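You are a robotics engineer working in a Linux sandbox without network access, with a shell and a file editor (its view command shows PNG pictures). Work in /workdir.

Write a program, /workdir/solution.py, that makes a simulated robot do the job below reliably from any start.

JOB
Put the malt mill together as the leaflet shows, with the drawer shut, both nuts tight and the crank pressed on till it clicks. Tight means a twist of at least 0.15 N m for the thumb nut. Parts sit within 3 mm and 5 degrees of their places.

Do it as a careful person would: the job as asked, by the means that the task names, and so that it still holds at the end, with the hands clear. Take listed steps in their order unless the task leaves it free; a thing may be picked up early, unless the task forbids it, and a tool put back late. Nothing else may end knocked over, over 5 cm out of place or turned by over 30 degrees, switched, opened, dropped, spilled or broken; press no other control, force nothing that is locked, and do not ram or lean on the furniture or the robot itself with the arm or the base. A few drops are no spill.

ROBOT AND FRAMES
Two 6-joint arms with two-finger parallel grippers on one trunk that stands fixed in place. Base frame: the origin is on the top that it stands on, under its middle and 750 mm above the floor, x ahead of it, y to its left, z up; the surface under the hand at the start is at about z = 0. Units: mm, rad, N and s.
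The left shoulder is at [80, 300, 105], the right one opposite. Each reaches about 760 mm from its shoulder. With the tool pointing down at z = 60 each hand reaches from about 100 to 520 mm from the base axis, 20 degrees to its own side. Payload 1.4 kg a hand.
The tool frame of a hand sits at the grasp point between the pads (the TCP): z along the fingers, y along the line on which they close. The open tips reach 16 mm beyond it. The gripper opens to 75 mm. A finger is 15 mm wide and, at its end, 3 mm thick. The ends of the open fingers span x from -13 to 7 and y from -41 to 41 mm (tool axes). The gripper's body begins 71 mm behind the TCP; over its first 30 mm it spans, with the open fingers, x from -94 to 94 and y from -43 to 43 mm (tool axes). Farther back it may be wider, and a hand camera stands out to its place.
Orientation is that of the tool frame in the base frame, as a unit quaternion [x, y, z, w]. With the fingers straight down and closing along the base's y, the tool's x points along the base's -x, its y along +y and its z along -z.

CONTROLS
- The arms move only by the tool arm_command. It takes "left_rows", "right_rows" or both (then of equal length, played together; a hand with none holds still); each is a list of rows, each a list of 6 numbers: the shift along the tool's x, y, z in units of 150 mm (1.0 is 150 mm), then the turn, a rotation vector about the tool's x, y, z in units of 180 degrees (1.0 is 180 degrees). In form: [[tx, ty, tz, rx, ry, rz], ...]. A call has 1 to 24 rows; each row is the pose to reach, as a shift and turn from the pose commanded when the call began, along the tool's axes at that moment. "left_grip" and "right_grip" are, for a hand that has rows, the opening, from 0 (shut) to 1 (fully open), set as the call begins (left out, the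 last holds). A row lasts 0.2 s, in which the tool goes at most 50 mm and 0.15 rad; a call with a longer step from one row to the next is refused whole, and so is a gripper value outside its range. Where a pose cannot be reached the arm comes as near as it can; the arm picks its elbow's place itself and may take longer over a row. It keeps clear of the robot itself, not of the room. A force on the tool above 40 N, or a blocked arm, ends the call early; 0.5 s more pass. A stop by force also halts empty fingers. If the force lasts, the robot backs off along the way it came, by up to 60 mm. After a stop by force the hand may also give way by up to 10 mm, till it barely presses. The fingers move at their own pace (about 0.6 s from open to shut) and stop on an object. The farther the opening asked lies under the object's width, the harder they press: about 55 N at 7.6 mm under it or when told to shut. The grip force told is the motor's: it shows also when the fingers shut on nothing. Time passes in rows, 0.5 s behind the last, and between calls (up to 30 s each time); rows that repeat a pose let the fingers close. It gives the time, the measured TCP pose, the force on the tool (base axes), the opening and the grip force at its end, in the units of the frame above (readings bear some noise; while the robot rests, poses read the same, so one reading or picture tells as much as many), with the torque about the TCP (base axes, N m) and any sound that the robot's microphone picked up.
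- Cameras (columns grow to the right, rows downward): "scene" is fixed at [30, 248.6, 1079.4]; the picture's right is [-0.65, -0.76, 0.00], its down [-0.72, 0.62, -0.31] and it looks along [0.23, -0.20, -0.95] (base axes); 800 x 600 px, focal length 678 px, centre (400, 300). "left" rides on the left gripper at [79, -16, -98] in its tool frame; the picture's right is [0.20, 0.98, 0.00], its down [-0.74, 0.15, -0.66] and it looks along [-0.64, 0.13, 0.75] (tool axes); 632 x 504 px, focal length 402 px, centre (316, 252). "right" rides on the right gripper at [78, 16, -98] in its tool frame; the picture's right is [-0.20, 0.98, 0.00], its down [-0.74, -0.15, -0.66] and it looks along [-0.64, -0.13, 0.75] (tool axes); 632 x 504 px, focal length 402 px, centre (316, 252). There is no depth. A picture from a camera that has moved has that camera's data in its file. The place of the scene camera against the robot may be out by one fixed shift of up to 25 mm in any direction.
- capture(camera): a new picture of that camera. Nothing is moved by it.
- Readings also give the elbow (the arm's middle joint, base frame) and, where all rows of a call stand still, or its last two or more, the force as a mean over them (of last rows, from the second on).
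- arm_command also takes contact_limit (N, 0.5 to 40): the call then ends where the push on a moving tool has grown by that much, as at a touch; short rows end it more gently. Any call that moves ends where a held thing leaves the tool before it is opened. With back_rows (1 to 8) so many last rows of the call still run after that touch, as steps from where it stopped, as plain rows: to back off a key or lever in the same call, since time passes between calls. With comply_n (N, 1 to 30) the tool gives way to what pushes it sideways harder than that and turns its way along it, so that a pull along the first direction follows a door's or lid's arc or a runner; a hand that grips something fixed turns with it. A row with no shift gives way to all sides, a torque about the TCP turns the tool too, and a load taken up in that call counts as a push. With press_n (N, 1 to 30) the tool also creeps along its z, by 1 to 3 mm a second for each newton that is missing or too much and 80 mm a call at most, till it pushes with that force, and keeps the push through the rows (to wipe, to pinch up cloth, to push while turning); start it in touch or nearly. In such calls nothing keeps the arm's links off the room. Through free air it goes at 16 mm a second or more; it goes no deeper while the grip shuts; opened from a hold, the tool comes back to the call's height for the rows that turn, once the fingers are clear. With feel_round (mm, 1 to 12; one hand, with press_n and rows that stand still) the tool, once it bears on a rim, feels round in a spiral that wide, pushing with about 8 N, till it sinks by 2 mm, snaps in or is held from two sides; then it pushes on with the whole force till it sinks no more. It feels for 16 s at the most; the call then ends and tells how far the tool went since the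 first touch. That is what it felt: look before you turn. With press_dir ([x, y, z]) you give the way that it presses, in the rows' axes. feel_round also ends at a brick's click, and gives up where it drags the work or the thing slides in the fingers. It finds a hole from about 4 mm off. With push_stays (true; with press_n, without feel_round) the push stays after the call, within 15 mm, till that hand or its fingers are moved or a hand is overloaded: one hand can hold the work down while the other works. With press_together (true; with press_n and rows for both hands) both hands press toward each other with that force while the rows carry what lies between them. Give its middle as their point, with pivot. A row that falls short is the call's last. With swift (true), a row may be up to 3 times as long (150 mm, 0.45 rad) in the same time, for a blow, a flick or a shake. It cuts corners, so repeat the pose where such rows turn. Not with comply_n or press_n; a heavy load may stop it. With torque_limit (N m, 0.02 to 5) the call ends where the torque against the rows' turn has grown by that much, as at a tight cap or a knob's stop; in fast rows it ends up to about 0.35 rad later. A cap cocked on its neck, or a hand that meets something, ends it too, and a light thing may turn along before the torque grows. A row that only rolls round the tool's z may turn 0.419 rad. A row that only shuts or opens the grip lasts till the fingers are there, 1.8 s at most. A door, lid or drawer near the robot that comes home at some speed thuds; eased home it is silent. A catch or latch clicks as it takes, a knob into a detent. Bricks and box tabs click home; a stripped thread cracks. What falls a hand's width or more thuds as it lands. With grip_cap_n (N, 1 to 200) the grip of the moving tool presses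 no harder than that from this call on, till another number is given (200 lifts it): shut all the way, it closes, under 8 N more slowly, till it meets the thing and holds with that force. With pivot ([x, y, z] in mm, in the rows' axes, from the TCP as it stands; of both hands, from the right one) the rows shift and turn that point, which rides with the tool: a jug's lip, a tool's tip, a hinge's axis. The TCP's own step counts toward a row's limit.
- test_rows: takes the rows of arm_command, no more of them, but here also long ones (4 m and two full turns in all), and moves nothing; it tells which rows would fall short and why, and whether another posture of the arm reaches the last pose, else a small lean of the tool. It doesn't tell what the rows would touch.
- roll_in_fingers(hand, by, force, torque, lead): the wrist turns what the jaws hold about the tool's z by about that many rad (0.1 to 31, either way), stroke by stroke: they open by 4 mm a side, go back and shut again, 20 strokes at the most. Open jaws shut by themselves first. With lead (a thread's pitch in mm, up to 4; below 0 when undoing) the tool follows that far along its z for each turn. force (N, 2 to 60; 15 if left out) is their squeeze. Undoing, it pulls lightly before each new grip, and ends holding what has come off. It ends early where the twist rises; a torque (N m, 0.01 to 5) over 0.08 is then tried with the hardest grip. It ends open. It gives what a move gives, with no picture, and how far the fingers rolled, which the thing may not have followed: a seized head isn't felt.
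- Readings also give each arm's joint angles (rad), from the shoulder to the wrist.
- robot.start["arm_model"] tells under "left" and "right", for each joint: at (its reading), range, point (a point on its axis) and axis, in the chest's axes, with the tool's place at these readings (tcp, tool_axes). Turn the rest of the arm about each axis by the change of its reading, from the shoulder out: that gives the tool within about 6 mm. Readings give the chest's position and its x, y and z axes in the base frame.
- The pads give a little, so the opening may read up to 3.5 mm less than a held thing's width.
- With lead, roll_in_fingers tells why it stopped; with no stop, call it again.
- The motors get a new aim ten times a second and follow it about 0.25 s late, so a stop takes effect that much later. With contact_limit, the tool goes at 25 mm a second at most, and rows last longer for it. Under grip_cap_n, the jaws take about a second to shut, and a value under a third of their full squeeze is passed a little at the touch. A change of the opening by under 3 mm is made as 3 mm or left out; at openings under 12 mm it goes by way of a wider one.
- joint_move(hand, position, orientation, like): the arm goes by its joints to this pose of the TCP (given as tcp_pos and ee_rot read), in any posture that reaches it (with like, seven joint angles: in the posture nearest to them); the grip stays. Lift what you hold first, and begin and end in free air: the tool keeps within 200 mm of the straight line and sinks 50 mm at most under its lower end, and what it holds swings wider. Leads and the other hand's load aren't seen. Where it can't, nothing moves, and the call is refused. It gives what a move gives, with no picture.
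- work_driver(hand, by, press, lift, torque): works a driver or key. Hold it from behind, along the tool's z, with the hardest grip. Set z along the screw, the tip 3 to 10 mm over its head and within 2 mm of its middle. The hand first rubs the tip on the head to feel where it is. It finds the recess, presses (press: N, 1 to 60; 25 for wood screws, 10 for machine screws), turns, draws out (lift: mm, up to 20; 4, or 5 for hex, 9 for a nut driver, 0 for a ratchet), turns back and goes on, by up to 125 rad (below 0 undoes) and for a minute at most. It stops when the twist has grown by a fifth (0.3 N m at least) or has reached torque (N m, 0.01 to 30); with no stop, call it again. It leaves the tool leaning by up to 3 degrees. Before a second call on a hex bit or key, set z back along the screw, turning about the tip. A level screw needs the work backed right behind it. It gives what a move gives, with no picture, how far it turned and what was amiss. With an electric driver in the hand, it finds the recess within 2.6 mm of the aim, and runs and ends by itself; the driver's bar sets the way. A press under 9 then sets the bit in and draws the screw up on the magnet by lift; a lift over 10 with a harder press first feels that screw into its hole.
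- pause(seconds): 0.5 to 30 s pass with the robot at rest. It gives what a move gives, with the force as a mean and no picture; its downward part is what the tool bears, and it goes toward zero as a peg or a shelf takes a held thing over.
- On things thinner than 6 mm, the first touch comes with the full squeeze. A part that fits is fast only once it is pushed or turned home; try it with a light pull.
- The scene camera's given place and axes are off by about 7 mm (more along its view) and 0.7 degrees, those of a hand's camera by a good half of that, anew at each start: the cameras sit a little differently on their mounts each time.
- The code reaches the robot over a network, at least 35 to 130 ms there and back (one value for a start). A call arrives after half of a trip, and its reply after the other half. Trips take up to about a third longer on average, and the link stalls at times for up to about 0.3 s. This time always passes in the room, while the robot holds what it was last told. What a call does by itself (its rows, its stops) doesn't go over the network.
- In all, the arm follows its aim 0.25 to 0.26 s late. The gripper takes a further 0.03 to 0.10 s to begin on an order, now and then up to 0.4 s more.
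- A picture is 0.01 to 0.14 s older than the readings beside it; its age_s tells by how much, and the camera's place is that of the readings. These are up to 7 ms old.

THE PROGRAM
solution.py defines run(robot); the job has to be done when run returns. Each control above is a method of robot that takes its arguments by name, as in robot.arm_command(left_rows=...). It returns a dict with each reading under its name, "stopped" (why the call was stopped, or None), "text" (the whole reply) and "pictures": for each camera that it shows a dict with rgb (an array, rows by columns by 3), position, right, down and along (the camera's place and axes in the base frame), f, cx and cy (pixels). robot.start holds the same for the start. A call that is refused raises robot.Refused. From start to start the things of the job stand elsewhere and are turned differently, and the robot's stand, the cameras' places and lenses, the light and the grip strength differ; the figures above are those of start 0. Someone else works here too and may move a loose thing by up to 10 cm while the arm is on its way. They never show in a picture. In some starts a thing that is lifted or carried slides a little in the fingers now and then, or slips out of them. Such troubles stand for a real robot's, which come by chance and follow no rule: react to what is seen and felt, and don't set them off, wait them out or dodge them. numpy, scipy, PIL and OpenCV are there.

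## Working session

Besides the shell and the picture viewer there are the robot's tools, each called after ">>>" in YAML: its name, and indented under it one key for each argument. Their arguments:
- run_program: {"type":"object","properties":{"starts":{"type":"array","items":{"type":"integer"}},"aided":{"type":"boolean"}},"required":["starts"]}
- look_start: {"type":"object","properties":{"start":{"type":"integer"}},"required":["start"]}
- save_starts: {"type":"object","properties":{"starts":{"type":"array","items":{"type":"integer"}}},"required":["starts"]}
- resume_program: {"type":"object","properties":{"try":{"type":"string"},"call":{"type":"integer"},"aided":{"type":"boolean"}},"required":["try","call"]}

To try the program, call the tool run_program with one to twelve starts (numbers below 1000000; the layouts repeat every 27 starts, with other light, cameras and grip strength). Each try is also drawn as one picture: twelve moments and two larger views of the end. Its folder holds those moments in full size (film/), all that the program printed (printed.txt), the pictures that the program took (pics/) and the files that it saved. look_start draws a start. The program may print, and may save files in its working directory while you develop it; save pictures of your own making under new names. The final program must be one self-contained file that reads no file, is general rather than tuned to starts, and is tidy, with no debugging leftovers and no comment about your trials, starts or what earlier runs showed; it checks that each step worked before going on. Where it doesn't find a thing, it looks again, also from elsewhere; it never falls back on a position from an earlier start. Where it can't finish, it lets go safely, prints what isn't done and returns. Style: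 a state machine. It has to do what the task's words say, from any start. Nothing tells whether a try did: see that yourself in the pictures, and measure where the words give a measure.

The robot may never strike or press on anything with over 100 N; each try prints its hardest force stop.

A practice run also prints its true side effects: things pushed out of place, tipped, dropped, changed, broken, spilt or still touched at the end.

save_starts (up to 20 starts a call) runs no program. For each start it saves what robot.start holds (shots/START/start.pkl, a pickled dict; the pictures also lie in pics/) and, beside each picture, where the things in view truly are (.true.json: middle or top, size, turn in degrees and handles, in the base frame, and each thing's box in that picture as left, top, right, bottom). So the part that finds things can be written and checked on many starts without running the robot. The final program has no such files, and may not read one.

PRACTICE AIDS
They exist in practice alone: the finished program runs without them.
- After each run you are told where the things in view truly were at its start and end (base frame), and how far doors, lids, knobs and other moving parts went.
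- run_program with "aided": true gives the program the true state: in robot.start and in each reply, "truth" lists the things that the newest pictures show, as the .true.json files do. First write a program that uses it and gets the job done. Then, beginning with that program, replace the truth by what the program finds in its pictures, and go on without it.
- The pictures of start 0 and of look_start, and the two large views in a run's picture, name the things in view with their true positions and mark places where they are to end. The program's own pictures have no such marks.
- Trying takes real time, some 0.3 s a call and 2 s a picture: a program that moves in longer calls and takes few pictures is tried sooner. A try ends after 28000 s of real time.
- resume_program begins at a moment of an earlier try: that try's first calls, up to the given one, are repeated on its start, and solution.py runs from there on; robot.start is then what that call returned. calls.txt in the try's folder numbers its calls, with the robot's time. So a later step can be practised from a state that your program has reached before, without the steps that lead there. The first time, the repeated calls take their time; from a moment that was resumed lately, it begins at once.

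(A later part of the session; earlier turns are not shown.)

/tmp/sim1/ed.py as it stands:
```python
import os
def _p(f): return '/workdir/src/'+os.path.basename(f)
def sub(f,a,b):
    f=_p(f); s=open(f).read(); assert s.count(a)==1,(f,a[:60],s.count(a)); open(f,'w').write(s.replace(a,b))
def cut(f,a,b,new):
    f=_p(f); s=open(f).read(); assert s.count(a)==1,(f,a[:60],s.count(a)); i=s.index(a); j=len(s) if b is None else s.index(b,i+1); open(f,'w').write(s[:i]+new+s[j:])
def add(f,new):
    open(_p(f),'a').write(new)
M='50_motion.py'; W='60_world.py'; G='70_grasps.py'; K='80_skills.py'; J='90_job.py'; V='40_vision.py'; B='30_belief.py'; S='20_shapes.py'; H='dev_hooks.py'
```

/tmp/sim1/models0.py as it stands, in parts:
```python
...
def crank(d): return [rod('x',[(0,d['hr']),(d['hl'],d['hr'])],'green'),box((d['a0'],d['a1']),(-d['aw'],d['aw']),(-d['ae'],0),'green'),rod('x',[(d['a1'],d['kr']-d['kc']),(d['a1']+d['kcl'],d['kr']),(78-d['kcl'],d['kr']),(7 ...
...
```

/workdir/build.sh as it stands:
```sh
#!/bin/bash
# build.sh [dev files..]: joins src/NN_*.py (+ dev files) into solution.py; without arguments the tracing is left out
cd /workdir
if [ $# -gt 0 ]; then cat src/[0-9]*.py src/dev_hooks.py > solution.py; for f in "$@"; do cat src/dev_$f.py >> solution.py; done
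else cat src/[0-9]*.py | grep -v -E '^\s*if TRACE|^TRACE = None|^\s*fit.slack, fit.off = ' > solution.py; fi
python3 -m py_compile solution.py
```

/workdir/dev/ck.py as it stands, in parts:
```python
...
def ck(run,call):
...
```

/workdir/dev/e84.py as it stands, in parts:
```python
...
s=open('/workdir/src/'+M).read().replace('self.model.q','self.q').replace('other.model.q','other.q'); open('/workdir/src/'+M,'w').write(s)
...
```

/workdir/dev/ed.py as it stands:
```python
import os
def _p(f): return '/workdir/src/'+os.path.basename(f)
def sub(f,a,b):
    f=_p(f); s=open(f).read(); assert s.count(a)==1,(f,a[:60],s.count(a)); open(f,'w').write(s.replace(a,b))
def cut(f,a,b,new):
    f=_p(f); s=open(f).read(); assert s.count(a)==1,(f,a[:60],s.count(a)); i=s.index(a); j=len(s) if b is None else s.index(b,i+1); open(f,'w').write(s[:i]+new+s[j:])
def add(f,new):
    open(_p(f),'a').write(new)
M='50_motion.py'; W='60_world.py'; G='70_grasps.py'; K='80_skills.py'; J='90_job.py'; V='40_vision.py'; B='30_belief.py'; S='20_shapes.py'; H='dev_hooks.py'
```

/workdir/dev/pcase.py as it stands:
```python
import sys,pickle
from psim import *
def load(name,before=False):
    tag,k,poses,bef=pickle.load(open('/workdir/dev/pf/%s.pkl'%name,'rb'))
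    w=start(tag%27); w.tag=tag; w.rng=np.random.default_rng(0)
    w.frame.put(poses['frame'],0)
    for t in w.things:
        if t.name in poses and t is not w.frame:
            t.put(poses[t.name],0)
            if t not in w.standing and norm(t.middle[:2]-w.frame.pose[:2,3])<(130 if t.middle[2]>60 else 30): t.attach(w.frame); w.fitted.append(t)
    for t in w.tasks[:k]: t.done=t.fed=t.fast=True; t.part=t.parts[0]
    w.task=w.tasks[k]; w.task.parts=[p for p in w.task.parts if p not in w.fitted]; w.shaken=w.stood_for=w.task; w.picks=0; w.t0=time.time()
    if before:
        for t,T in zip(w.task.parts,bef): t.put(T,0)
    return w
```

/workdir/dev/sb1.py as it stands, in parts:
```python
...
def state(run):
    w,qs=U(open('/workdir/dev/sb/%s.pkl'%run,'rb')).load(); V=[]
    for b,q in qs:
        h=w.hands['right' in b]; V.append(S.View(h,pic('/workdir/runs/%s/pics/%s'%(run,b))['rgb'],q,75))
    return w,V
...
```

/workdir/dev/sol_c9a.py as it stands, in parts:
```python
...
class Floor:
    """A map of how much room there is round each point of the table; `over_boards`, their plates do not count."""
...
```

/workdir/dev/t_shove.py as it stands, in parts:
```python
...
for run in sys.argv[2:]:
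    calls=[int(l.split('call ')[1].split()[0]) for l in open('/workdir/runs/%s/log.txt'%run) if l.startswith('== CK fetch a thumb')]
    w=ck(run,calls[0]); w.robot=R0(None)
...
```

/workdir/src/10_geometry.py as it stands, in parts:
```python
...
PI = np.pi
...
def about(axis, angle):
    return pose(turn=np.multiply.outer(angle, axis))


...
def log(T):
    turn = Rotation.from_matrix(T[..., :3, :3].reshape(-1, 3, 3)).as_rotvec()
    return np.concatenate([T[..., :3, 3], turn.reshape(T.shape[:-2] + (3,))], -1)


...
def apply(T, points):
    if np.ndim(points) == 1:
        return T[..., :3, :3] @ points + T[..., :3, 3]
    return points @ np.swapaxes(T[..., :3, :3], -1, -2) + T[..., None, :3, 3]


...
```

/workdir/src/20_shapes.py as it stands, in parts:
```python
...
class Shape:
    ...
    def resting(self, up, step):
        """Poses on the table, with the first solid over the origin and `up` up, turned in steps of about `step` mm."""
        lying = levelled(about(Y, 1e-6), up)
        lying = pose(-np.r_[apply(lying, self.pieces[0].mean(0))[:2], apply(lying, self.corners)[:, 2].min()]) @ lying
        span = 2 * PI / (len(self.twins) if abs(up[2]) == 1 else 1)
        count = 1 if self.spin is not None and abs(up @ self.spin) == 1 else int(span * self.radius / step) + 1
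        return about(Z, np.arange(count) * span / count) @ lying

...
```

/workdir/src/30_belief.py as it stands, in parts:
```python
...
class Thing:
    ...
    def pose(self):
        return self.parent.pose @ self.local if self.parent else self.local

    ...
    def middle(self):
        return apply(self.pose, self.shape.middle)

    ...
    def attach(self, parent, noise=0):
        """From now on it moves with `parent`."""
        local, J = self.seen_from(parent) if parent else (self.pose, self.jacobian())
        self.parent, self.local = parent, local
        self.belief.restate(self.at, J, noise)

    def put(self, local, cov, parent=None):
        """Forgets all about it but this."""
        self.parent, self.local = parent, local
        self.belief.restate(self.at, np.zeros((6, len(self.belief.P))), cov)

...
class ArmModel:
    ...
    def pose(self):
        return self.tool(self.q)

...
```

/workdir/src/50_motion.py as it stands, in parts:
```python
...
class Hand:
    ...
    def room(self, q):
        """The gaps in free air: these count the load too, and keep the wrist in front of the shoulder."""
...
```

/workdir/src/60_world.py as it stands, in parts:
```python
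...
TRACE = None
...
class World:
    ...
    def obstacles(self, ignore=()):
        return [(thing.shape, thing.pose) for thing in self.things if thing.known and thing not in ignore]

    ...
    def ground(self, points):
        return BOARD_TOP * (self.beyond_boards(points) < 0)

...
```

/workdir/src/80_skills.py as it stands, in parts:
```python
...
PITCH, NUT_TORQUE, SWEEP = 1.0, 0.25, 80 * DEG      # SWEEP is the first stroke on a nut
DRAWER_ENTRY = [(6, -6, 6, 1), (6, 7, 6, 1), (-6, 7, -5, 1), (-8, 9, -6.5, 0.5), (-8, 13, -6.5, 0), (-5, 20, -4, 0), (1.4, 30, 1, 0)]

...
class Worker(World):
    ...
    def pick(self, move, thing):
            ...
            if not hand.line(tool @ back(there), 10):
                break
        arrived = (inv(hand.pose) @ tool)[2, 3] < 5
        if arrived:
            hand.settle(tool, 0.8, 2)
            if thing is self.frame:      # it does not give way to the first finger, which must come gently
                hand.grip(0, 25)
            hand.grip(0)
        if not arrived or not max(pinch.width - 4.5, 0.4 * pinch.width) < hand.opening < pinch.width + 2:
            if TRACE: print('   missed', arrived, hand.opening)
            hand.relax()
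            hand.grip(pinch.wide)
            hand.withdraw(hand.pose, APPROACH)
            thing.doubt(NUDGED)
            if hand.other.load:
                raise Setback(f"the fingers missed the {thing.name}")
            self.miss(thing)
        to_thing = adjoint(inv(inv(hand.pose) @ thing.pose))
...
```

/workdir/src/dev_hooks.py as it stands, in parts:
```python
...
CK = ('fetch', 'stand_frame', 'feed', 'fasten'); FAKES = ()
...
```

```bash
cd /workdir; cp solution.py keep/sol_061.py; tar czf keep/src_061.tgz src; pkill -f "seq 1 900"; sort -k2 -n mem.txt | tail -2; python3 - <<'EOF'
from PIL import Image
import glob
fs=sorted(glob.glob('runs/061_start*/film.png')); im=Image.open(fs[0]); print(im.size, fs)
EOF
ls runs/061_start137/film | head -20; for s in 137 146 150 154 142; do echo "-- $s"; grep -E "^   check|snap|nut [0-9]+ \[" runs/061_start$s/log.txt | grep -v "^      nut" | cut -c1-90 | tail -13 | tr '\n' ';' | sed 's/   */ /g' | cut -c1-900; echo; done
```

```text
10:18:45 2842 537 535 530 528 527 37 19 15 15 15 15 15 
10:18:51 2842 537 535 530 528 527 37 19 15 15 15 15 15 
(1280, 1000) ['runs/061_start137/film.png', 'runs/061_start142/film.png', 'runs/061_start146/film.png', 'runs/061_start150/film.png', 'runs/061_start154/film.png']
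00_0s.png
01_56s.png
02_94s.png
03_183s.png
04_260s.png
05_409s.png
06_567s.png
07_830s.png
08_971s.png
09_1198s.png
10_1398s.png
11_1643s.png
-- 137
 check 5 4 [ -0.8 -11. 1.5 0.1 -0.2 0. ]; check 1 1 [ 0.3 -0.2 1.1 0.4 -0.2 -0.1]; check 1 1 [-1. 0.2 2.5 0. 0.8 -0.1]; check 1 2 [-0.4 0.2 0.1 0. 0.1 -0.1]; check 1 2 [ 1. -0.2 0.1 0.1 -1. -0.2]; check 1 2 [-0. -0. 1.7 1. 0. 0. ]; check 1 1 [-0.7 0.8 0.3 2.5 0.1 -4.4]; check 1 1 [-0.3 0.3 -0.5 0.5 0.5 -4.2]; ! 862 None {'heard': 'snap'}; check 1 1 [-1.1 -0.3 -0.1 0.2 -0.2 0.1]; check 1 2 [ 1.6 -0.6 0.8 -0.1 -0.7 -0.5]; check 1 2 [-0.8 -0.8 -0. -0.2 -0.1 -0.1]; check 3 2 [-0.2 -1.1 1.2 0.2 -0.2 -0.3];

-- 146
 check 5 5 [ 0.3 -4. 1.7 0.4 -0.1 -1.2]; check 1 1 [-0. -0.2 0.4 -0.1 -0.3 -0.2]; check 1 2 [ 0.2 0.2 0.8 -0. 0.5 -0.1]; check 1 2 [-0.5 -0. 0.2 0. -0.5 -0.3]; check 1 2 [ 0.2 -0.6 0.2 0. 1.1 0.3]; check 1 2 [ 0.2 -0.4 0.1 -0.2 2. -0.1]; check 1 1 [ 0.1 0.1 -0.5 2.6 1.4 -4.6]; check 1 1 [ 0.2 0.2 -0.4 -1.1 -0.5 -5.1]; ! 744 None {'heard': 'snap'}; check 1 2 [-0.7 0.4 -0.5 0.9 0.2 -0.2]; check 1 2 [0.2 0.1 0.5 0.2 0.1 0. ]; check 1 2 [ 0.3 1. -0.2 0.1 -0.1 0.2]; check 1 1 [-0.7 -0.7 1. -0.2 -0.3 -0.1];

-- 150
 check 1 1 [ 0.3 -1.3 0.9 0.2 0.3 -0.1]; check 3 3 [ 0.5 -0.3 0.2 -0. -0.3 -0.1]; check 1 2 [ 0.2 -0.1 0.2 -0. 0.1 -0. ]; check 1 1 [-0.6 0.6 0.4 0.1 -1.2 -0.1]; check 1 2 [-0.8 -0.1 0.5 -0. 0.6 0.2]; check 1 1 [-0. -0.1 0.3 -1. 2.1 -4.9]; check 1 1 [ 0.2 0.3 -0.4 0.1 -2.4 -4.4]; ! 752 None {'heard': 'snap'}; check 1 1 [-0.3 -0.6 0.4 -0.3 0.1 1.2]; check 1 2 [-0.2 0.4 0.6 0.1 0.2 -0. ]; check 1 2 [-0.6 0.8 -0.7 -0.1 -0.2 0.1]; check 5 4 [-0.3 -3.6 1. -0.3 0.1 -0.7]; check 1 1 [-0.3 0.6 0.4 0.5 -0.1 0. ];

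-- 154
 check 1 1 [-0.5 -0.6 1.3 0.6 0.1 -0. ]; check 1 1 [-2.6 -0.1 2.1 -0. -0.1 0. ]; check 1 2 [ 0.5 0. 0.4 -0. 0.2 -0.2]; check 1 2 [ 0. 0.1 -0.1 -0.1 2.4 -0. ]; check 1 2 [-0.1 0.8 1.3 -0.1 0.1 -0. ]; check 1 1 [ 0.4 0.5 0.1 -2. 1.3 -4. ]; check 1 1 [-0.2 -0. -0.6 1.8 1.2 -4.1]; ! 753 None {'heard': 'snap'}; check 1 2 [-0.5 -0.1 -0.2 0.3 -0.2 0.3]; check 1 2 [-0.3 -0.5 0.6 -0.5 -0.1 0.1]; check 1 2 [-0.7 -0.2 -0.2 -0.1 -0.1 0.1]; check 5 4 [-0.3 -4.1 1.2 -0.2 -0. -1. ]; check 1 1 [ 0.1 -0. 0.7 0.3 -0. 0.1];

-- 142
 check 5 4 [-0.5 -5.3 1.5 0.5 0.1 0.7]; check 1 1 [ 0.3 -0.4 0.9 0.2 -0. 0.2]; check 1 2 [-0.1 0.6 0.6 -0. 0.2 -0.2]; check 1 2 [ 0.1 -0.2 0.3 -0. -0.1 0.1]; check 1 2 [-0.6 0.5 0.2 -0.2 2.3 -0.1]; check 1 2 [-0.1 -0.6 0.9 -0.3 1.8 0.3]; check 1 1 [-0.1 -0. 0.3 0.2 1.1 -4.1]; check 1 1 [-0.2 0.1 0.3 -0.3 -0.1 -3.8]; ! 818 None {'heard': 'snap'}; check 1 1 [-0.9 -0.4 0.7 0.6 -0.2 -0. ]; check 1 2 [ 0.1 0.7 0.9 0.4 -0.2 -0.3]; check 1 2 [ 0.4 0.5 -0.6 0.2 0.2 -0.1]; check 1 1 [ 0.4 -1. 0.9 -0.2 -0. -0.2];
```

```bash
cd /workdir; python3 - <<'EOF'
from PIL import Image
import glob
ims=[Image.open(f) for f in sorted(glob.glob('runs/061_start*/film.png'))]
out=Image.new('RGB',(1280,1000*0+3*400))
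for k,im in enumerate(ims):
    c=im.crop((0,1000-480,1280,1000)).resize((640,240)); out.paste(c,((k%2)*640,(k//2)*240))
out.crop((0,0,1280,720)).save('m0.png')
EOF
for p in "137:does not go in" "137:cannot be taken" "150:not where" "154:not where" "142:not where"; do s=${p%%:*}; echo "---- $p"; grep -B7 -A5 "${p#*:}" runs/061_start$s/log.txt | grep -v "drag lag" | cut -c1-150; done
```

```text
---- 137:does not go in
    see 101 r frame q 0.57 a 223 slack 2.8 [-0.6  1.1  2.8  0.3  0.4 -0.4] 
    see 104 l frame q 0.36 a 58 slack 1.4 [-0.5  0.5  0.3 -0.  -0.2  0.2] 
== CK feed the drawer call 106 t 209 real 426
      left 51.6 [ 0.1 -0.  -2.7 -6.9 -0.8  0.2] F [-12.   3.  13.]
      left 52.2 [ 0.4 -0.  -3.9 -9.2 -1.1 -0.1] F [-14.   4.  13.]
      left 52.7 [  0.   -0.   -3.7 -11.2  -1.3  -0. ] F [-14.   4.  15.]
    see 120 l drawer q 0.42 a 174 slack 7.9 [-3.2  3.1 -2.3  3.7  1.8  1.1] 
the drawer: the drawer does not go in
    see 123 l drawer q 0.44 a 175 slack 8.0 [ 2.  -2.5 -3.  -2.5 -0.1 -1.2] 
    see 125 r drawer q 0.58 a 142 slack 4.1 [-1.2  2.2  0.3 -0.   0.5  0.2] 
    see 128 l frame q 0.33 a 55 slack 1.6 [-1.6  0.8 -0.1  0.   0.   0.3] 
== CK feed the drawer call 132 t 250 real 501
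      left 19.8 [ 1.  -0.   1.3  0.2 -0.2  0.2] F [-2.  2. -1.]
---- 137:cannot be taken
  ! 616 stopped in row 15 (left hand): the torque grew by the amount asked; the commanded pose is now the measured one {}
  ! 620 stopped in row 3 (left hand): the torque grew by the amount asked; the commanded pose is now the measured one {}
    see 624 r frame q 0.00 a 0 slack 3.4 [0. 0. 0. 0. 0. 0.] BAD
    see 624 r nut 1 q 0.00 a 0 slack 3.2 [ 0. -0.  0.  0.  0.  0.] BAD
   check 1 1 [-0.7  0.8  0.3  2.5  0.1 -4.4]
== CK fetch a thumb nut call 625 t 1037 real 1760
    see 630 r nut 2 q 0.62 a 75 slack 4.7 [-2.3  1.3  0.8  0.   2.9  0. ] 
a thumb nut: the nut 2 cannot be taken where it lies
== CK fetch a thumb nut call 631 t 1059 real 1786
   fetch nut 2 6.8 right [-0.  -0.  13.4] lean 4 stopover
    see 634 r roller board q 0.36 a 165 slack 2.2 [ 1.2 -0.7  0.3  0.   0.1 -0.3] 
    see 642 r nut 2 q 0.55 a 52 slack 2.5 [ 1.3  0.7  1.   2.7 -3.7 -0. ] 
   regrasp inf stopover 5.7 passing inf [ 240.  -460.     7.5] [0. 0. 1.]
---- 150:not where
   check 1 2 [-0.2  0.4  0.6  0.1  0.2 -0. ]
== CK fetch the lid call 821 t 1399 real 2366
   fetch lid 1.5 left [-2.2 -2.2 29.3] lean 30 0.0
    see 827 l hopper board q 0.25 a 16 slack 2.8 [-1.  -1.3 -0.5 -0.2  0.1  0.1] BAD
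    see 827 l lid q 0.54 a 252 slack 2.1 [ 0.5  2.5 -0.   0.4 -0.1 -0. ] 
   missed True 24.8
    see 839 l lid q 0.69 a 257 slack 10.8 [-1.5  3.1  0.9  0.  -0.3 -0.3] 
the lid: the lid is not where it was
== CK fetch the lid call 840 t 1430 real 2399
   fetch lid 1.5 left [-2.2 -2.2 29.3] lean 31 0.0
    see 843 l hopper board q 0.23 a 14 slack 4.0 [-0.2 -1.9 -1.2 -0.1  0.   0. ] BAD
    see 856 l frame q 0.00 a 0 slack 3.7 [-0.  0.  0.  0.  0.  0.] BAD
    see 856 l lid q 0.38 a 248 slack 0.7 [-0.   0.  -0.   0.2 -0.1  0. ] 
---- 154:not where
    see 699 r nut 1 q 0.00 a 0 slack 3.1 [0. 0. 0. 0. 0. 0.] BAD
   check 1 1 [-0.2 -0.  -0.6  1.8  1.2 -4.1]
== CK fetch the crank call 700 t 1298 real 2155
   fetch crank 3.2 right [ 16.3   9.7 -21.4] lean 15 3.0
    see 707 r crank q -0.04 a 127 slack 1.9 [-1.2 -0.1  0.3 -0.1  0.  -0.1] BAD
    see 711 r crank q 0.00 a 201 slack 2.1 [ 0.3 -0.2  0.5 -0.1  0.   0. ] BAD
    see 716 l crank q 0.75 a 217 slack 33.2 [-48.5  -4.8  41.4  -0.3  -1.3   1.2] 
the crank: the crank is not where it was
== CK fetch the crank call 717 t 1329 real 2187
   fetch crank 3.7 right [ 16.3  10.  -24. ] lean 0 3.0
    see 725 r crank q 0.38 a 179 slack 1.9 [-0.2  0.9  0.4 -0.2 -0.5  0.1] 
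    see 734 r drive roller q 0.39 a 88 slack 1.2 [ 0.3 -0.4  0.8 -0.   0.1 -0.3] 
    see 737 l frame q 0.65 a 144 slack 3.1 [ 0.1 -2.9  1.6 -0.2 -0.1 -0.3] 
---- 142:not where
    travel off 103 left 31 mm 3.4 [  3.    4.5 -10.    3.4   4.   -0.2] [-14.3 -25.8  83.1  71.6  90.    0. ]
    see 108 r hopper board q 0.38 a 215 slack 3.0 [-1.7 -1.1 -0.7 -0.3  0.2  0.1] 
    see 108 r drawer q 0.01 a 229 slack 1.2 [-0.  -0.1 -0.1  0.  -0.1  0. ] BAD
    see 114 l drawer q 0.02 a 436 slack 1.9 [-0.3  1.1  0.7  0.2  0.   0.1] BAD
    see 120 r drawer q -0.00 a 264 slack 2.4 [-0.1 -0.6  0.4 -0.1  0.   0.1] BAD
    see 126 l drawer q 0.01 a 266 slack 2.0 [-0.   0.1  1.5  0.  -0.3 -0.2] BAD
    see 130 r drawer q 0.03 a 270 slack 2.4 [ 0.  -0.7  1.1 -0.1  0.1  0.1] BAD
the drawer: the drawer is not where it was
    see 139 l hopper board q 0.60 a 135 slack 2.5 [ 2.8 -0.8 -1.2 -0.3 -0.4 -0. ] 
   find drawer [0.58, 0.58, 0.27] [241. 262.  36.] [-0. -0.  1.] 472
== CK fetch the drawer call 140 t 329 real 498
   fetch drawer 1.6 left [ 14.6 -54.2  47. ] lean 7 55.0
    see 157 l frame q 0.14 a 19 slack 2.5 [-1.1  1.6  1.   0.1 -0.1  0.3] BAD
the drawer: the frame is not where it was
    see 166 r frame q 0.00 a 0 slack 3.6 [0. 0. 0. 0. 0. 0.] BAD
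    see 166 r drawer q 0.00 a 0 slack 3.9 [ 0. -0.  0.  0.  0.  0.] BAD
== CK feed the drawer call 168 t 390 real 597
      left 22.6 [ 0.5 -0.   1.3 -0.7  0.   0.4] F [ 0. -4.  1.]
      left 12.1 [ 1.3 -0.   1.6 -0.7 -0.5  0.4] F [-2.  3. -3.]
```

View /workdir/m0.png

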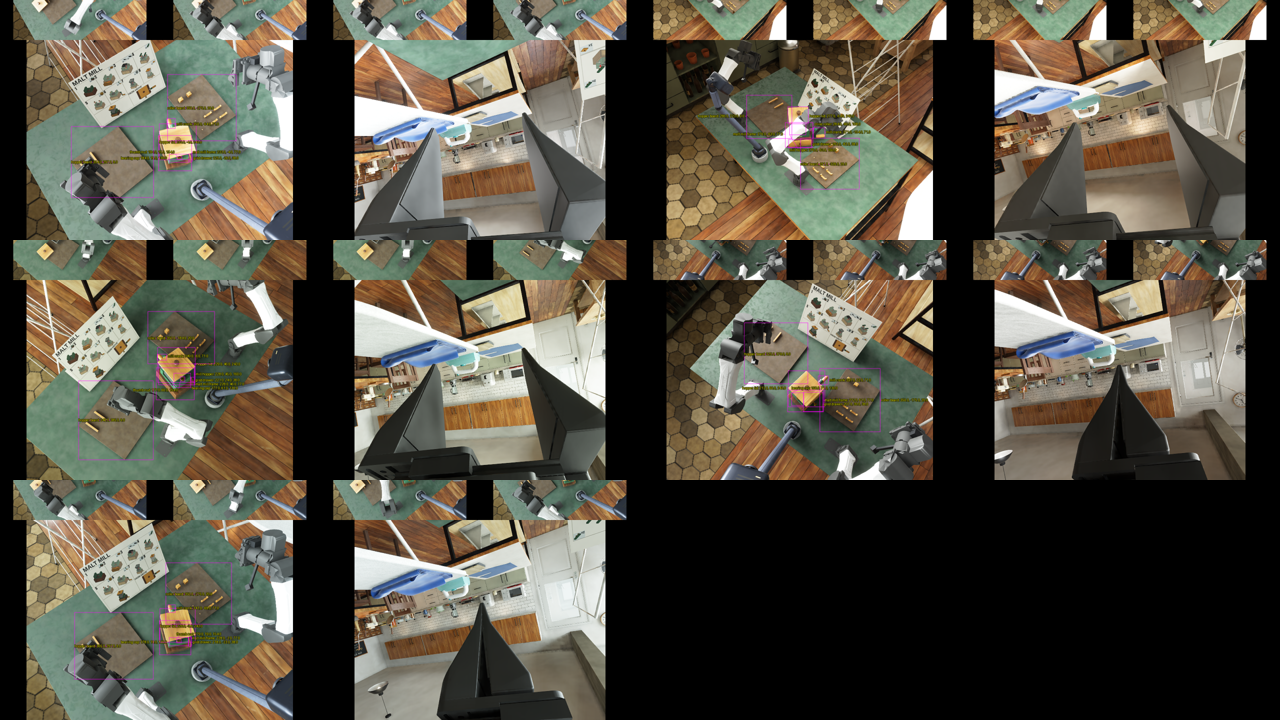

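```bash
cd /workdir/dev; export OMP_NUM_THREADS=1 OPENBLAS_NUM_THREADS=1; cat > e124.py <<'EOF'
from ed import *
sub(K,"(-6, 7, -5, 1), (-8, 9, -6.5, 0.5), (-8, 13, -6.5, 0)","(-6, 6, -8, 1), (-8, 9, -9, 0.5), (-8, 13, -8, 0)")
sub(K,"(6, 7, 6, 1)","(6, 6, 6, 1)")
sub(K,"< hand.opening < pinch.width + 2:\n            if TRACE","< hand.opening < 1.05 * pinch.width + 2:\n            if TRACE")
EOF
python3 e124.py; cd ..; ./build.sh 0; cd dev; cat > t_hop.py <<'EOF'
import sys
A=sys.argv[1:]
from pcase import *
from cs import ck
S.TRACE=lambda *a:0
rng=np.random.default_rng(int(A[0]))
for trial in range(int(A[1])):
    run=rng.choice(['061_start137','061_start146','061_start150','061_start142'])
    call=[int(l.split('call ')[1].split()[0]) for l in open('/workdir/runs/%s/log.txt'%run) if l.startswith('== CK fetch the hopper')][0]
    r=ck(run,call); pickle.dump((int(run[-3:]),8,{t.name:t.pose for t in r.things if t.known},None),open('pf/h%s.pkl'%A[0],'wb'))
    w=load('h'+A[0]); w.crank.attach(w.frame); t=w.hopper; sh=t.shape; fl=Floor(w.obstacles([t]),over_boards=True); mid=t.middle; up=sh.ups[1+trial%3 if trial%4<3 else 1]
    while 1:
        p=np.r_[mid[:2]+rng.uniform(-130,60,2),0]
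        T=about(Z,rng.uniform(0,2*PI))@sh.resting(up,np.inf)[0]; T=pose(p-apply(T,sh.middle)*(1,1,0))@T
        c=apply(T,sh.skin); g=w.ground(c)
        if g.min()==g.max() and fl.room(c).min()>4: t.put(pose(g[0]*Z)@T,0); break
    print('==',run,up.round(2),t.middle.round(),'mouth',t.pose[:3,2].round(1),flush=True); w.state=w.fetch
    for k in range(14):
        try: w.state=w.state()
        except Setback as e: print(e); break
        if w.task.done: break
EOF
timeout 500 python3 t_hop.py 0 6 > d0.txt 2>&1 & timeout 500 python3 t_hop.py 1 6 > d1.txt 2>&1; wait; cat d0.txt d1.txt | cut -c1-130
```

```text
== 061_start142 [1.  0.  0.1] [307. 195.  59.] mouth [-1.   0.1  0.2]
   fetch hopper 2.9 left [  4.3 -58.3 139.6] lean 44 0.0
ok 142 the hopper 1 4s
   check 1 2 [0. 0. 0. 0. 0. 0.]
== 061_start150 [0.  1.  0.2] [361. 323.  59.] mouth [0.  1.  0.2]
   fetch hopper 1.8 left [ 58.3  -8.5 136.7] lean 13 0.0
ok 150 the hopper 1 2s
   check 1 2 [0. 0. 0. 0. 0. 0.]
== 061_start146 [-0. -0. -1.] [288. 342.  80.] mouth [ 0. -0. -1.]
   fetch hopper 6.8 left [  2.7 -38.4   3.5] lean 23 stopover
   regrasp inf stopover inf passing 4.3 [ 430.  -498.4    0. ] [0. 0. 1.]
ok 146 the hopper 1 9s
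   check 1 2 [0. 0. 0. 0. 0. 0.]
== 061_start150 [1.  0.  0.1] [318. 331.  59.] mouth [-0.9  0.5  0.2]
   fetch hopper 6.3 left [-10.7  58.3 139.6] lean 44 stopover
   regrasp inf stopover 5.5 passing inf [299.2 373.3   8. ] [0. 0. 1.]
   fetch hopper 1.9 left [-58.3 -10.1 138.9] lean 45 0.0
ok 150 the hopper 2 11s
   check 1 2 [0. 0. 0. 0. 0. 0.]
== 061_start142 [0.  1.  0.2] [327. 191.  59.] mouth [-1.  -0.2  0.2]
   fetch hopper 2.6 right [ 58.3 -10.1 138.9] lean 36 0.0
ok 142 the hopper 1 2s
   check 1 2 [0. 0. 0. 0. 0. 0.]
== 061_start146 [-0. -0. -1.] [347. 330.  80.] mouth [ 0.  0. -1.]
   fetch hopper 8.6 right [ 6.5 38.4  7.3] lean 68 stopover
   regrasp inf stopover 7.5 passing 4.5 [ 361.4 -473.    40.4] [1.  0.  0.2]
ok 146 the hopper 1 7s
   check 1 2 [0. 0. 0. 0. 0. 0.]
== 061_start146 [1.  0.  0.1] [335. 321.  59.] mouth [ 0.2 -1.   0.2]
   fetch hopper 2.0 left [ -8.2 -58.3 135.8] lean 6 0.0
ok 146 the hopper 1 4s
   check 1 2 [0. 0. 0. 0. 0. 0.]
== 061_start150 [0.  1.  0.2] [305. 363.  59.] mouth [-0.1  1.   0.2]
   fetch hopper 1.9 left [ 58.3  -8.5 136.7] lean 13 0.0
ok 150 the hopper 1 2s
   check 1 2 [0. 0. 0. 0. 0. 0.]
== 061_start146 [-0. -0. -1.] [326. 336.  80.] mouth [ 0.  0. -1.]
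   fetch hopper 6.8 left [ 2.7 38.4  3.5] lean 23 stopover
   regrasp inf stopover inf passing 4.4 [ 430.  -498.4    0. ] [0. 0. 1.]
ok 146 the hopper 1 9s
   check 1 2 [0. 0. 0. 0. 0. 0.]
== 061_start137 [1.  0.  0.1] [332. 255.  59.] mouth [-0.  -1.   0.2]
   fetch hopper 2.0 left [ -8.2 -58.3 135.8] lean 6 0.0
ok 137 the hopper 1 3s
   check 1 2 [0. 0. 0. 0. 0. 0.]
== 061_start137 [0.  1.  0.2] [406. 225.  59.] mouth [-1.   0.1  0.2]
   fetch hopper 5.4 left [ 58.3   3.5 140.1] lean 51 0
   regrasp inf stopover 5.3 passing 4.6 [310.  212.9   8. ] [0. 0. 1.]
ok 137 the hopper 1 8s
   check 1 2 [0. 0. 0. 0. 0. 0.]
== 061_start146 [-0. -0. -1.] [382. 327.  80.] mouth [-0.  0. -1.]
   fetch hopper 9.0 right [ 6.9 38.4  9.1] lean 83 stopover
   regrasp inf stopover 7.1 passing 4.4 [ 356.6 -483.2   40.4] [1.  0.  0.2]
ok 146 the hopper 1 6s
   check 1 2 [0. 0. 0. 0. 0. 0.]
```

```bash
cd /workdir; cat src/20_shapes.py; ./build.sh; python3 dev/unused.py; ./build.sh 0
```

```text
# --------------------------------------------------------------------------------- solid models

GREEN, PINE, BRASS, WOOD, METAL, BOARD, PAPER, ROBOT = range(8)
SIGHTS = apply(about(Z, np.arange(300) * PI * (3 - 5 ** 0.5)) @ about(Y, np.arccos(np.linspace(-0.997, 0.997, 300))), Z)


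def box(x, y, z, material):
    return np.array(list(itertools.product(x, y, z)), float), material, False


def rod(axis, profile, material, at=(0, 0), sides=16):
    """A turned solid along `axis`; the profile lists (place along the axis, radius)."""
    angles = (np.arange(sides) + 0.5) * 2 * PI / sides
    grow = 2 / (1 + np.cos(PI / sides))
    points = np.array([(at[0] + grow * r * np.cos(a), at[1] + grow * r * np.sin(a), h)
                       for h, r in profile for a in angles])
    return points[:, {"x": [2, 0, 1], "y": [0, 2, 1], "z": [0, 1, 2]}[axis]], material, True


def hull(points, material):
    return np.array(points, float), material, False


def mirrored(solids, axis):
    return solids + [(points * (1 - 2 * axis), *rest) for points, *rest in solids]


class Shape:
    """A union of convex solids, sampled along its edges and over its faces.

    holes: (centre, normal, radius) of bore mouths, which count as edges only.
    spin: the axis round which it looks the same.  twins: the turns that leave it as it is.
    ups: the directions in it that may point up when it lies loose, the usual one first.
    """

    def __init__(self, solids, holes=(), spin=None, twins=(np.eye(4),), ups=(Z,), step=2.0):
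        self.spin, self.twins, self.ups, self.step = spin, np.array(twins), unit(np.array(ups, float)), step
        self.moves = np.eye(6) if spin is None else np.diag(np.r_[1, 1, 1, 1 - spin])
        self.pieces = [points for points, _, _ in solids]
        self.corners = np.vstack(self.pieces)
        self.low, self.high = self.corners.min(0), self.corners.max(0)
        self.middle = (self.low + self.high) / 2
        self.radius = norm(self.corners - self.middle).max()
        self.marks = self.middle + 0.7 * self.radius * np.array([X, -X, Y, Z] if spin is None else [spin, -spin])
        faces = [self._faces(points) for points, _, _ in solids]
        self.planes = np.vstack(faces).astype(np.float32)
        self.first_plane = np.cumsum([0] + [len(f) for f in faces[:-1]])
        self.materials = np.array([material for _, material, _ in solids])
        self._sample_edges(solids, faces, holes)
        self._sample_faces(solids)

    @staticmethod
    def _faces(points):
        planes = ConvexHull(points).equations
        same = np.abs(planes[:, None] - planes) @ [1, 1, 1, 0.01] < 1e-4
        return planes[~np.tril(same, -1).any(1)]

    def _sample_edges(self, solids, faces, holes):
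        rows = []
        for (points, _, smooth), planes in zip(solids, faces):
            touch = np.abs(points @ planes[:, :3].T + planes[:, 3]) < 1e-3
            for i, j in zip(*np.nonzero(np.triu(touch.T.astype(int) @ touch >= 2, 1))):
                ends, normals = points[touch[:, i] & touch[:, j]], planes[[i, j], :3]
                along = ends @ np.cross(*normals)
                a, b = ends[along.argmin()], ends[along.argmax()]
                count = max(1, round(norm(b - a) / self.step))
                soft = normals[0] @ normals[1] > (0.8 if smooth else 0.95)
                rows += [np.r_[a + (b - a) * (k + 0.5) / count, unit(b - a), normals.ravel(), soft, norm(b - a) / count]
                         for k in range(count)]
        rows = np.array(rows)
        # An edge that is buried, or flush with a neighbour of the same stuff, cannot be seen.
        angles = (np.arange(12) + 0.5)[:, None, None] * PI / 6
        ring = rows[:, :3] + 0.25 * (np.cos(angles) * rows[:, 6:9] + np.sin(angles) * np.cross(rows[:, 3:6], rows[:, 6:9]))
        heights = self.heights(ring.reshape(-1, 3)).reshape(12, len(rows), -1)
        inside, stuff = heights.min(2) < 0, self.materials[heights.argmin(2)]
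        mixed = np.where(inside, stuff, -1).max(0) > np.where(inside, stuff, 99).min(0)
        blunt = (rows[:, 6:9] * rows[:, 9:12]).sum(1) > 0.76
        rows = rows[(inside.sum(0) < 12) & ((inside.sum(0) != 6) | mixed | blunt)]
        doubles = [j for i, j in cKDTree(rows[:, :3]).query_pairs(0.45 * self.step)
                   if not rows[i, 12] and abs(rows[i, 3:6] @ rows[j, 3:6]) > 0.999
                   and norm(np.cross(rows[i, :3] - rows[j, :3], rows[i, 3:6])) < 0.05]
        rows = list(np.delete(rows, doubles, 0))
        for centre, normal, radius in holes:
            for out in apply(about(normal, np.arange(12) * PI / 6), unit(np.cross(normal, (1, 2, 3)))):
                rows.append(np.r_[centre + radius * out, np.cross(normal, out), normal, normal, 0, radius * PI / 6])
        rows = np.array(rows)
        self.edges, self.edge_ways, self.edge_faces = rows[:, :3], rows[:, 3:6], rows[:, 6:12].reshape(-1, 2, 3)
        self.edge_soft, self.edge_lengths = rows[:, 12] > 0, rows[:, 13]

    def _sample_faces(self, solids, count=700):
        hulls = [ConvexHull(points) for points, _, _ in solids]
        triangles = np.vstack([h.points[h.simplices] for h in hulls])
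        normals = np.vstack([h.equations[:, :3] for h in hulls])
        stuff = np.concatenate([np.full(len(h.simplices), m) for h, m in zip(hulls, self.materials)])
        areas = norm(np.cross(triangles[:, 1] - triangles[:, 0], triangles[:, 2] - triangles[:, 0]))
        chosen = RANDOM.choice(len(areas), count, p=areas / areas.sum())
        points = (RANDOM.dirichlet([1, 1, 1], count)[:, :, None] * triangles[chosen]).sum(1)
        bare = self.heights(points + 0.3 * normals[chosen]).min(1) > 0
        self.spots, self.spot_faces, self.spot_materials = points[bare], normals[chosen][bare], stuff[chosen][bare]

    def heights(self, points):
        """How far each point is outside each solid (at least); negative inside."""
        return np.concatenate([np.maximum.reduceat(part @ self.planes[:, :3].T + self.planes[:, 3], self.first_plane, axis=1)
                               for part in np.array_split(points.astype(np.float32), 1 + len(points) // 2000)])

    def hides(self, eye, points, grow=-0.12):
        """Whether the shape, grown by `grow`, stands between the eye and each point."""
        over = (self.planes[:, :3] @ eye + self.planes[:, 3] - grow).astype(np.float32)
        slope = (points - eye).astype(np.float32) @ self.planes[:, :3].T
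        with np.errstate(divide="ignore", invalid="ignore"):
            cut = -over / slope
        enter = np.maximum.reduceat(np.where(slope < 0, cut, 0), self.first_plane, axis=1)
        leave = np.minimum.reduceat(np.where(slope >= 0, cut, np.inf), self.first_plane, axis=1)
        return (enter < np.minimum(leave, 1)).any(1)

    def seen_edges(self, eye):
        facing = ((eye - self.edges)[:, None] * self.edge_faces).sum(2) > 0
        found = np.nonzero(np.where(self.edge_soft, facing[:, 0] != facing[:, 1], facing.any(1)))[0]
        return found[~self.hides(eye, self.edges[found])]

    def seen_spots(self, eye):
        found = np.nonzero((unit(eye - self.spots) * self.spot_faces).sum(1) > 0.15)[0]
        return found[~self.hides(eye, self.spots[found])]

    def sketches(self):
        """For each of the SIGHTS, a few of the edge samples and face spots that are seen from there."""
        edges, spots = [], []
        for sight in SIGHTS:
            eye = self.middle + sight * (250 + self.radius)
            found = self.seen_edges(eye)
            shown = np.cumsum(self.edge_lengths[found] * norm(np.cross(self.edge_ways[found], sight)))
            edges.append(found[np.searchsorted(shown, (np.arange(56) + 0.5) / 56 * shown[-1])])
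            found = self.seen_spots(eye)
            shown = np.cumsum(np.maximum(self.spot_faces[found] @ sight, 0.01))
            spots.append(found[np.searchsorted(shown, (np.arange(20) + 0.5) / 20 * shown[-1])])
        return (*(np.float32(table) for table in (self.edges[edges], self.edge_ways[edges], self.spots[spots])), self.spot_materials[spots])

    def sketch(self, sights):
        nearest = (sights @ SIGHTS.T).argmax(1)
        return [table[nearest] for table in self.sketches]

    def resting(self, up, step):
        """Poses on the table, with the first solid over the origin and `up` up, turned in steps of about `step` mm."""
        lying = levelled(about(Y, 1e-6), up)
        lying = pose(-np.r_[apply(lying, self.pieces[0].mean(0))[:2], apply(lying, self.corners)[:, 2].min()]) @ lying
        span = 2 * PI / (len(self.twins) if abs(up[2]) == 1 else 1)
        count = 1 if self.spin is not None and abs(up @ self.spin) == 1 else int(span * self.radius / step) + 1
        return about(Z, np.arange(count) * span / count) @ lying

    def skin(self):
        """Points all over the outside, for collision tests."""
        points = np.vstack([self.corners, self.edges, self.spots])
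        cells = np.round(points / np.clip(self.radius / 10, 3, 7))
        return points[np.unique(cells, axis=0, return_index=True)[1]]


HALF_TURN = about(Z, [0, PI])
QUARTER_TURNS = about(Z, np.arange(4) * PI / 2)

# The frame: x along the rollers with the crank at +x, the drawer's mouth at -y, z up from its foot.
SLOT_Y, AXLE_Z, STUD_X, CHEEK_TOP, STUD_TOP, LEDGE_Z = 16.6, 106.6, 53.2, 132.6, 154.0, 86.1
FRAME = Shape(
    [box((-85, 85), (-60, 60), (0, 7.4), WOOD), box((-85, 85), (47, 60), (0, 73.5), WOOD),
     box((-64, -60.2), (-48, 48), (73.5, CHEEK_TOP), GREEN), box((60.2, 64), (0, 48), (73.5, CHEEK_TOP), GREEN)]
    + mirrored([box((71.5, 85), (-60, 60), (0, 73.5), WOOD), box((41.8, 85), (-60, 60), (60.4, 73.5), WOOD),
                box((42.3, 64), (-48, 48), (73.5, 101.9), GREEN), box((42.3, 64), (-11.3, 11.3), (73.5, CHEEK_TOP), GREEN),
                *mirrored([box((42.3, 64), (21.9, 48), (73.5, CHEEK_TOP), GREEN)], Y),
                rod("z", [(CHEEK_TOP, 2.9), (STUD_TOP - 1, 2.9), (STUD_TOP, 2)], METAL, (STUD_X, 0), 12)], X)
    + mirrored([box((-85, 85), (33.8, 60), (60.4, 73.5), WOOD), box((-43, 43), (33.5, 48), (73.5, LEDGE_Z), GREEN),
                box((-43, 43), (42.7, 48), (73.5, 96.4), GREEN)], Y))
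ROLLER_BODY = rod("x", [(-41, 14.5), (-39.6, 15.9), (39.6, 15.9), (41, 14.5)], METAL, sides=20)
SHORT_ROLLER = Shape([ROLLER_BODY, rod("x", [(-59, 4.6), (59, 4.6)], METAL, sides=12)], spin=X, twins=HALF_TURN)
DRIVE_END = [rod("x", [(88.2, 7.8), (92.3, 7.8)], BRASS, sides=12), rod("x", [(92.3, 3.6), (105, 3.6)], METAL, sides=12)]
DRIVE_ROLLER = Shape([ROLLER_BODY, rod("x", [(-59, 4.6), (88.2, 4.6)], METAL, sides=12), *DRIVE_END], spin=X)
LONG_END = Shape([rod("x", [(60, 4.6), (88.2, 4.6)], METAL, sides=12), *DRIVE_END], spin=X)
CAP = Shape([box((-11, 11), (-44, 44), (0, 12.1), GREEN)] + mirrored([box((-5.1, 5.1), (11.8, 21.5), (-19.9, 0), BRASS)], Y),
            holes=[(12.1 * Z, Z, 3.5), (0 * Z, -Z, 3.5)], twins=HALF_TURN, ups=(Z, X, -Z))
NUT = Shape([rod("z", [(-2.7, 10.5), (7.5, 10.5)], BRASS, sides=20), rod("z", [(-7.5, 6.7), (-2.7, 6.7)], BRASS)],
            holes=[(7.5 * Z, Z, 2.9), (-7.5 * Z, -Z, 2.9)], spin=Z, ups=(Z, X, -Z, (4.8, 0, 3.8)))
CRANK = Shape([rod("x", [(0, 11), (20, 11)], GREEN), box((13, 19.6), (-6.4, 6.4), (-80.7, 0), GREEN),
               rod("x", [(19.6, 6.9), (26.5, 11), (71.1, 11), (78, 6.9)], PINE, (0, -73.2))], holes=[(0 * X, -X, 5)],
              ups=(Y, -Y, (0.98, 0, 0.18)))
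DRAWER = Shape([box((-70.1, 70.1), (-50.3, 54.3), (0, 4.1), PINE), box((-70.1, 70.1), (49.5, 54.3), (0, 51.1), PINE),
                box((-74.5, 74.5), (-58.2, -50.3), (0, 54.3), PINE),
                rod("y", [(-72.1, 4.9), (-58.2, 4.9)], BRASS, (0, 27.1), 12), rod("y", [(-81.3, 9.8), (-72.1, 9.8)], BRASS, (0, 27.1))]
               + mirrored([box((65.3, 70.1), (-50.3, 54.3), (0, 51.1), PINE)], X))
HOPPER_LEVELS = [(40.9, 40.1, 40.7), (40.9, 40.1, 77), (60, 60, 125), (60, 60, 143)]
HOPPER = Shape(
    mirrored([box((-40.9, 40.9), (36.8, 40.1), (0, 40.7), METAL)]
             + [hull([(s * (x - t), y - t, z) for x, y, z in pair for s in (-1, 1) for t in (0, 3.3)], METAL)
                for pair in itertools.pairwise(HOPPER_LEVELS)], Y)
    + mirrored([hull([(x - t, s * (y - t), z) for x, y, z in pair for s in (-1, 1) for t in (0, 3.3)], METAL)
                for pair in itertools.pairwise(HOPPER_LEVELS)], X),
    twins=HALF_TURN, ups=(Z, (0.99, 0, 0.153), (0, 0.99, 0.16), -Z), step=3)
LID = Shape([box((-63, 63), (-63, 63), (0, 8), PINE), box((-55, 55), (-55, 55), (-6.2, 0), PINE),
             rod("z", [(8, 6.5), (19, 6.5)], WOOD, sides=12), rod("z", [(19, 11.4), (31.6, 11.4)], WOOD)],
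            twins=QUARTER_TURNS, ups=(Z, (0.41, 0, -0.91)), step=3)
BOARD_TOP = 8
ROLLER_BOARD = Shape(
    [box((-120, 120), (-150, 150), (0, BOARD_TOP), BOARD)]
    + [box((x - 10.8, x + 10.8), (80, 100), (8, 32.3), PINE) for x in (-75, -20)]
    + [rod("z", [(32.3, 2.7), (40, 2.7)], PINE, (x, 90), 8) for x in (-75, -20)]
    + [rod("z", [(8, 2.1), (14.6, 2.1)], PINE, (-75, y), 8) for y in (-50, -110)]
    + [box((x + a, x + b), (y - 4.8, y + 4.8), (8, top), PINE) for x in (-8, 57) for y in (-60, -110)
       for a, b, top in ((-22.3, -15.6, 24.3), (15.6, 22.3, 24.3), (-22.3, 22.3, 14))], step=4)
CRADLES = (pose([(-8, -85, 30), (57, -85, 30)])[:, None] @ QUARTER_TURNS[1::2]).reshape(-1, 4, 4)
HOPPER_BOARD = Shape([box((-150, 150), (-150, 150), (0, BOARD_TOP), BOARD)]
                     + [box((x - 4.9, x + 4.9), (45, 125), (8, 17), PINE) for x in (-40.4, -109.8)], step=4)
LEAFLET = Shape([hull([(x, y, z) for x in (-210, 210) for y, z in ((-96, 0), (38, 265), (96, 0))], PAPER)], step=6)
FIXTURES = Shape([rod("z", [(0, 55), (900, 55)], ROBOT)]
                 + mirrored([rod("z", [(0, 45), (130, 45)], ROBOT, (60, 300)), box((20, 100), (195, 405), (0, 22), ROBOT)], Y),
                 step=50)

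# A finger's sections in the tool's axes: z, back x, front x, inner and outer y beyond half the opening.
FINGER = np.array([(16, -5, 6, 0.1, 2.7), (2, -17.2, 6.3, 0, 4.9), (-10, -28, 6.3, 0.75, 7), (-28, -44, 6.3, 1.8, 14.1),
                   (-45, -61.5, 6.2, 3, 21.6), (-56, -94, 6.3, 3.6, 25.7), (-72, -94, 6.5, 5, 25.2)])
FULL_OPENING = 75


def finger_solids(opening, sections=FINGER):
    return mirrored([hull([(x, opening / 2 + y, row[0]) for row in pair for x in row[1:3] for y in row[3:]], ROBOT)
                     for pair in itertools.pairwise(sections)], Y)


def gripper_solids(opening):
    return finger_solids(opening) + [box((-94, 13), (-70, 70), (-90, -62), ROBOT)]


OPEN_FINGERS = Shape(finger_solids(FULL_OPENING, FINGER[:5]))


@functools.cache
def gripper(opening):
    return Shape(gripper_solids(opening), step=20)


@functools.cache
def hand_balls(side, opening):
    """The gripper and its camera as balls (x, y, z, radius) in the tool's axes; the fingers come first."""
    balls = []
    for z in (16, 12, 8, 3, -3, -10, -18, -27, -36, -45, -56, -68):
        back, front, inner, outer = (np.interp(-z, -FINGER[:, 0], FINGER[:, k]) for k in range(1, 5))
        for x in np.linspace(back, front, int((front - back) / (5 if z > 0 else 12)) + 2):
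            balls += [(x, s * (opening / 2 + y), z, 0) for s in (-1, 1) for y in (inner, outer)]
    balls += [(x, y, -84, 15) for x in (-82, -56, -30, -4) for y in (-39, -13, 13, 39)]
    balls += [(x, -16 * side, -110, r) for x, r in ((10, 12), (30, 12), (50, 12), (80, 22))]
    return np.array(balls + [(-44, 0, z, 33) for z in (-115, -140, -165)] + [(-78, 0, -105, 22)])


def roomy_balls(side, opening):
    """The same, but those far from the fingertips have some to spare."""
    balls = hand_balls(side, round(opening))
    return balls + np.outer(np.clip(-0.06 * balls[:, 2], 0, 5), (0, 0, 0, 1))


# The rest of an arm as (link, point on it, radius).
ARM_BALLS = ([(1, (0, 0, z), 42) for z in (60, 110, 160, 210, 264)] + [(2, (-60, 0, z), 38) for z in (45, 95, 145, 195, 245)]
             + [(3, (x, 0, 70), 36) for x in (-35, 0, 35)])
unused attr way 1721
2777 lines; longest 172 over 150: 5 over 140: 21
```

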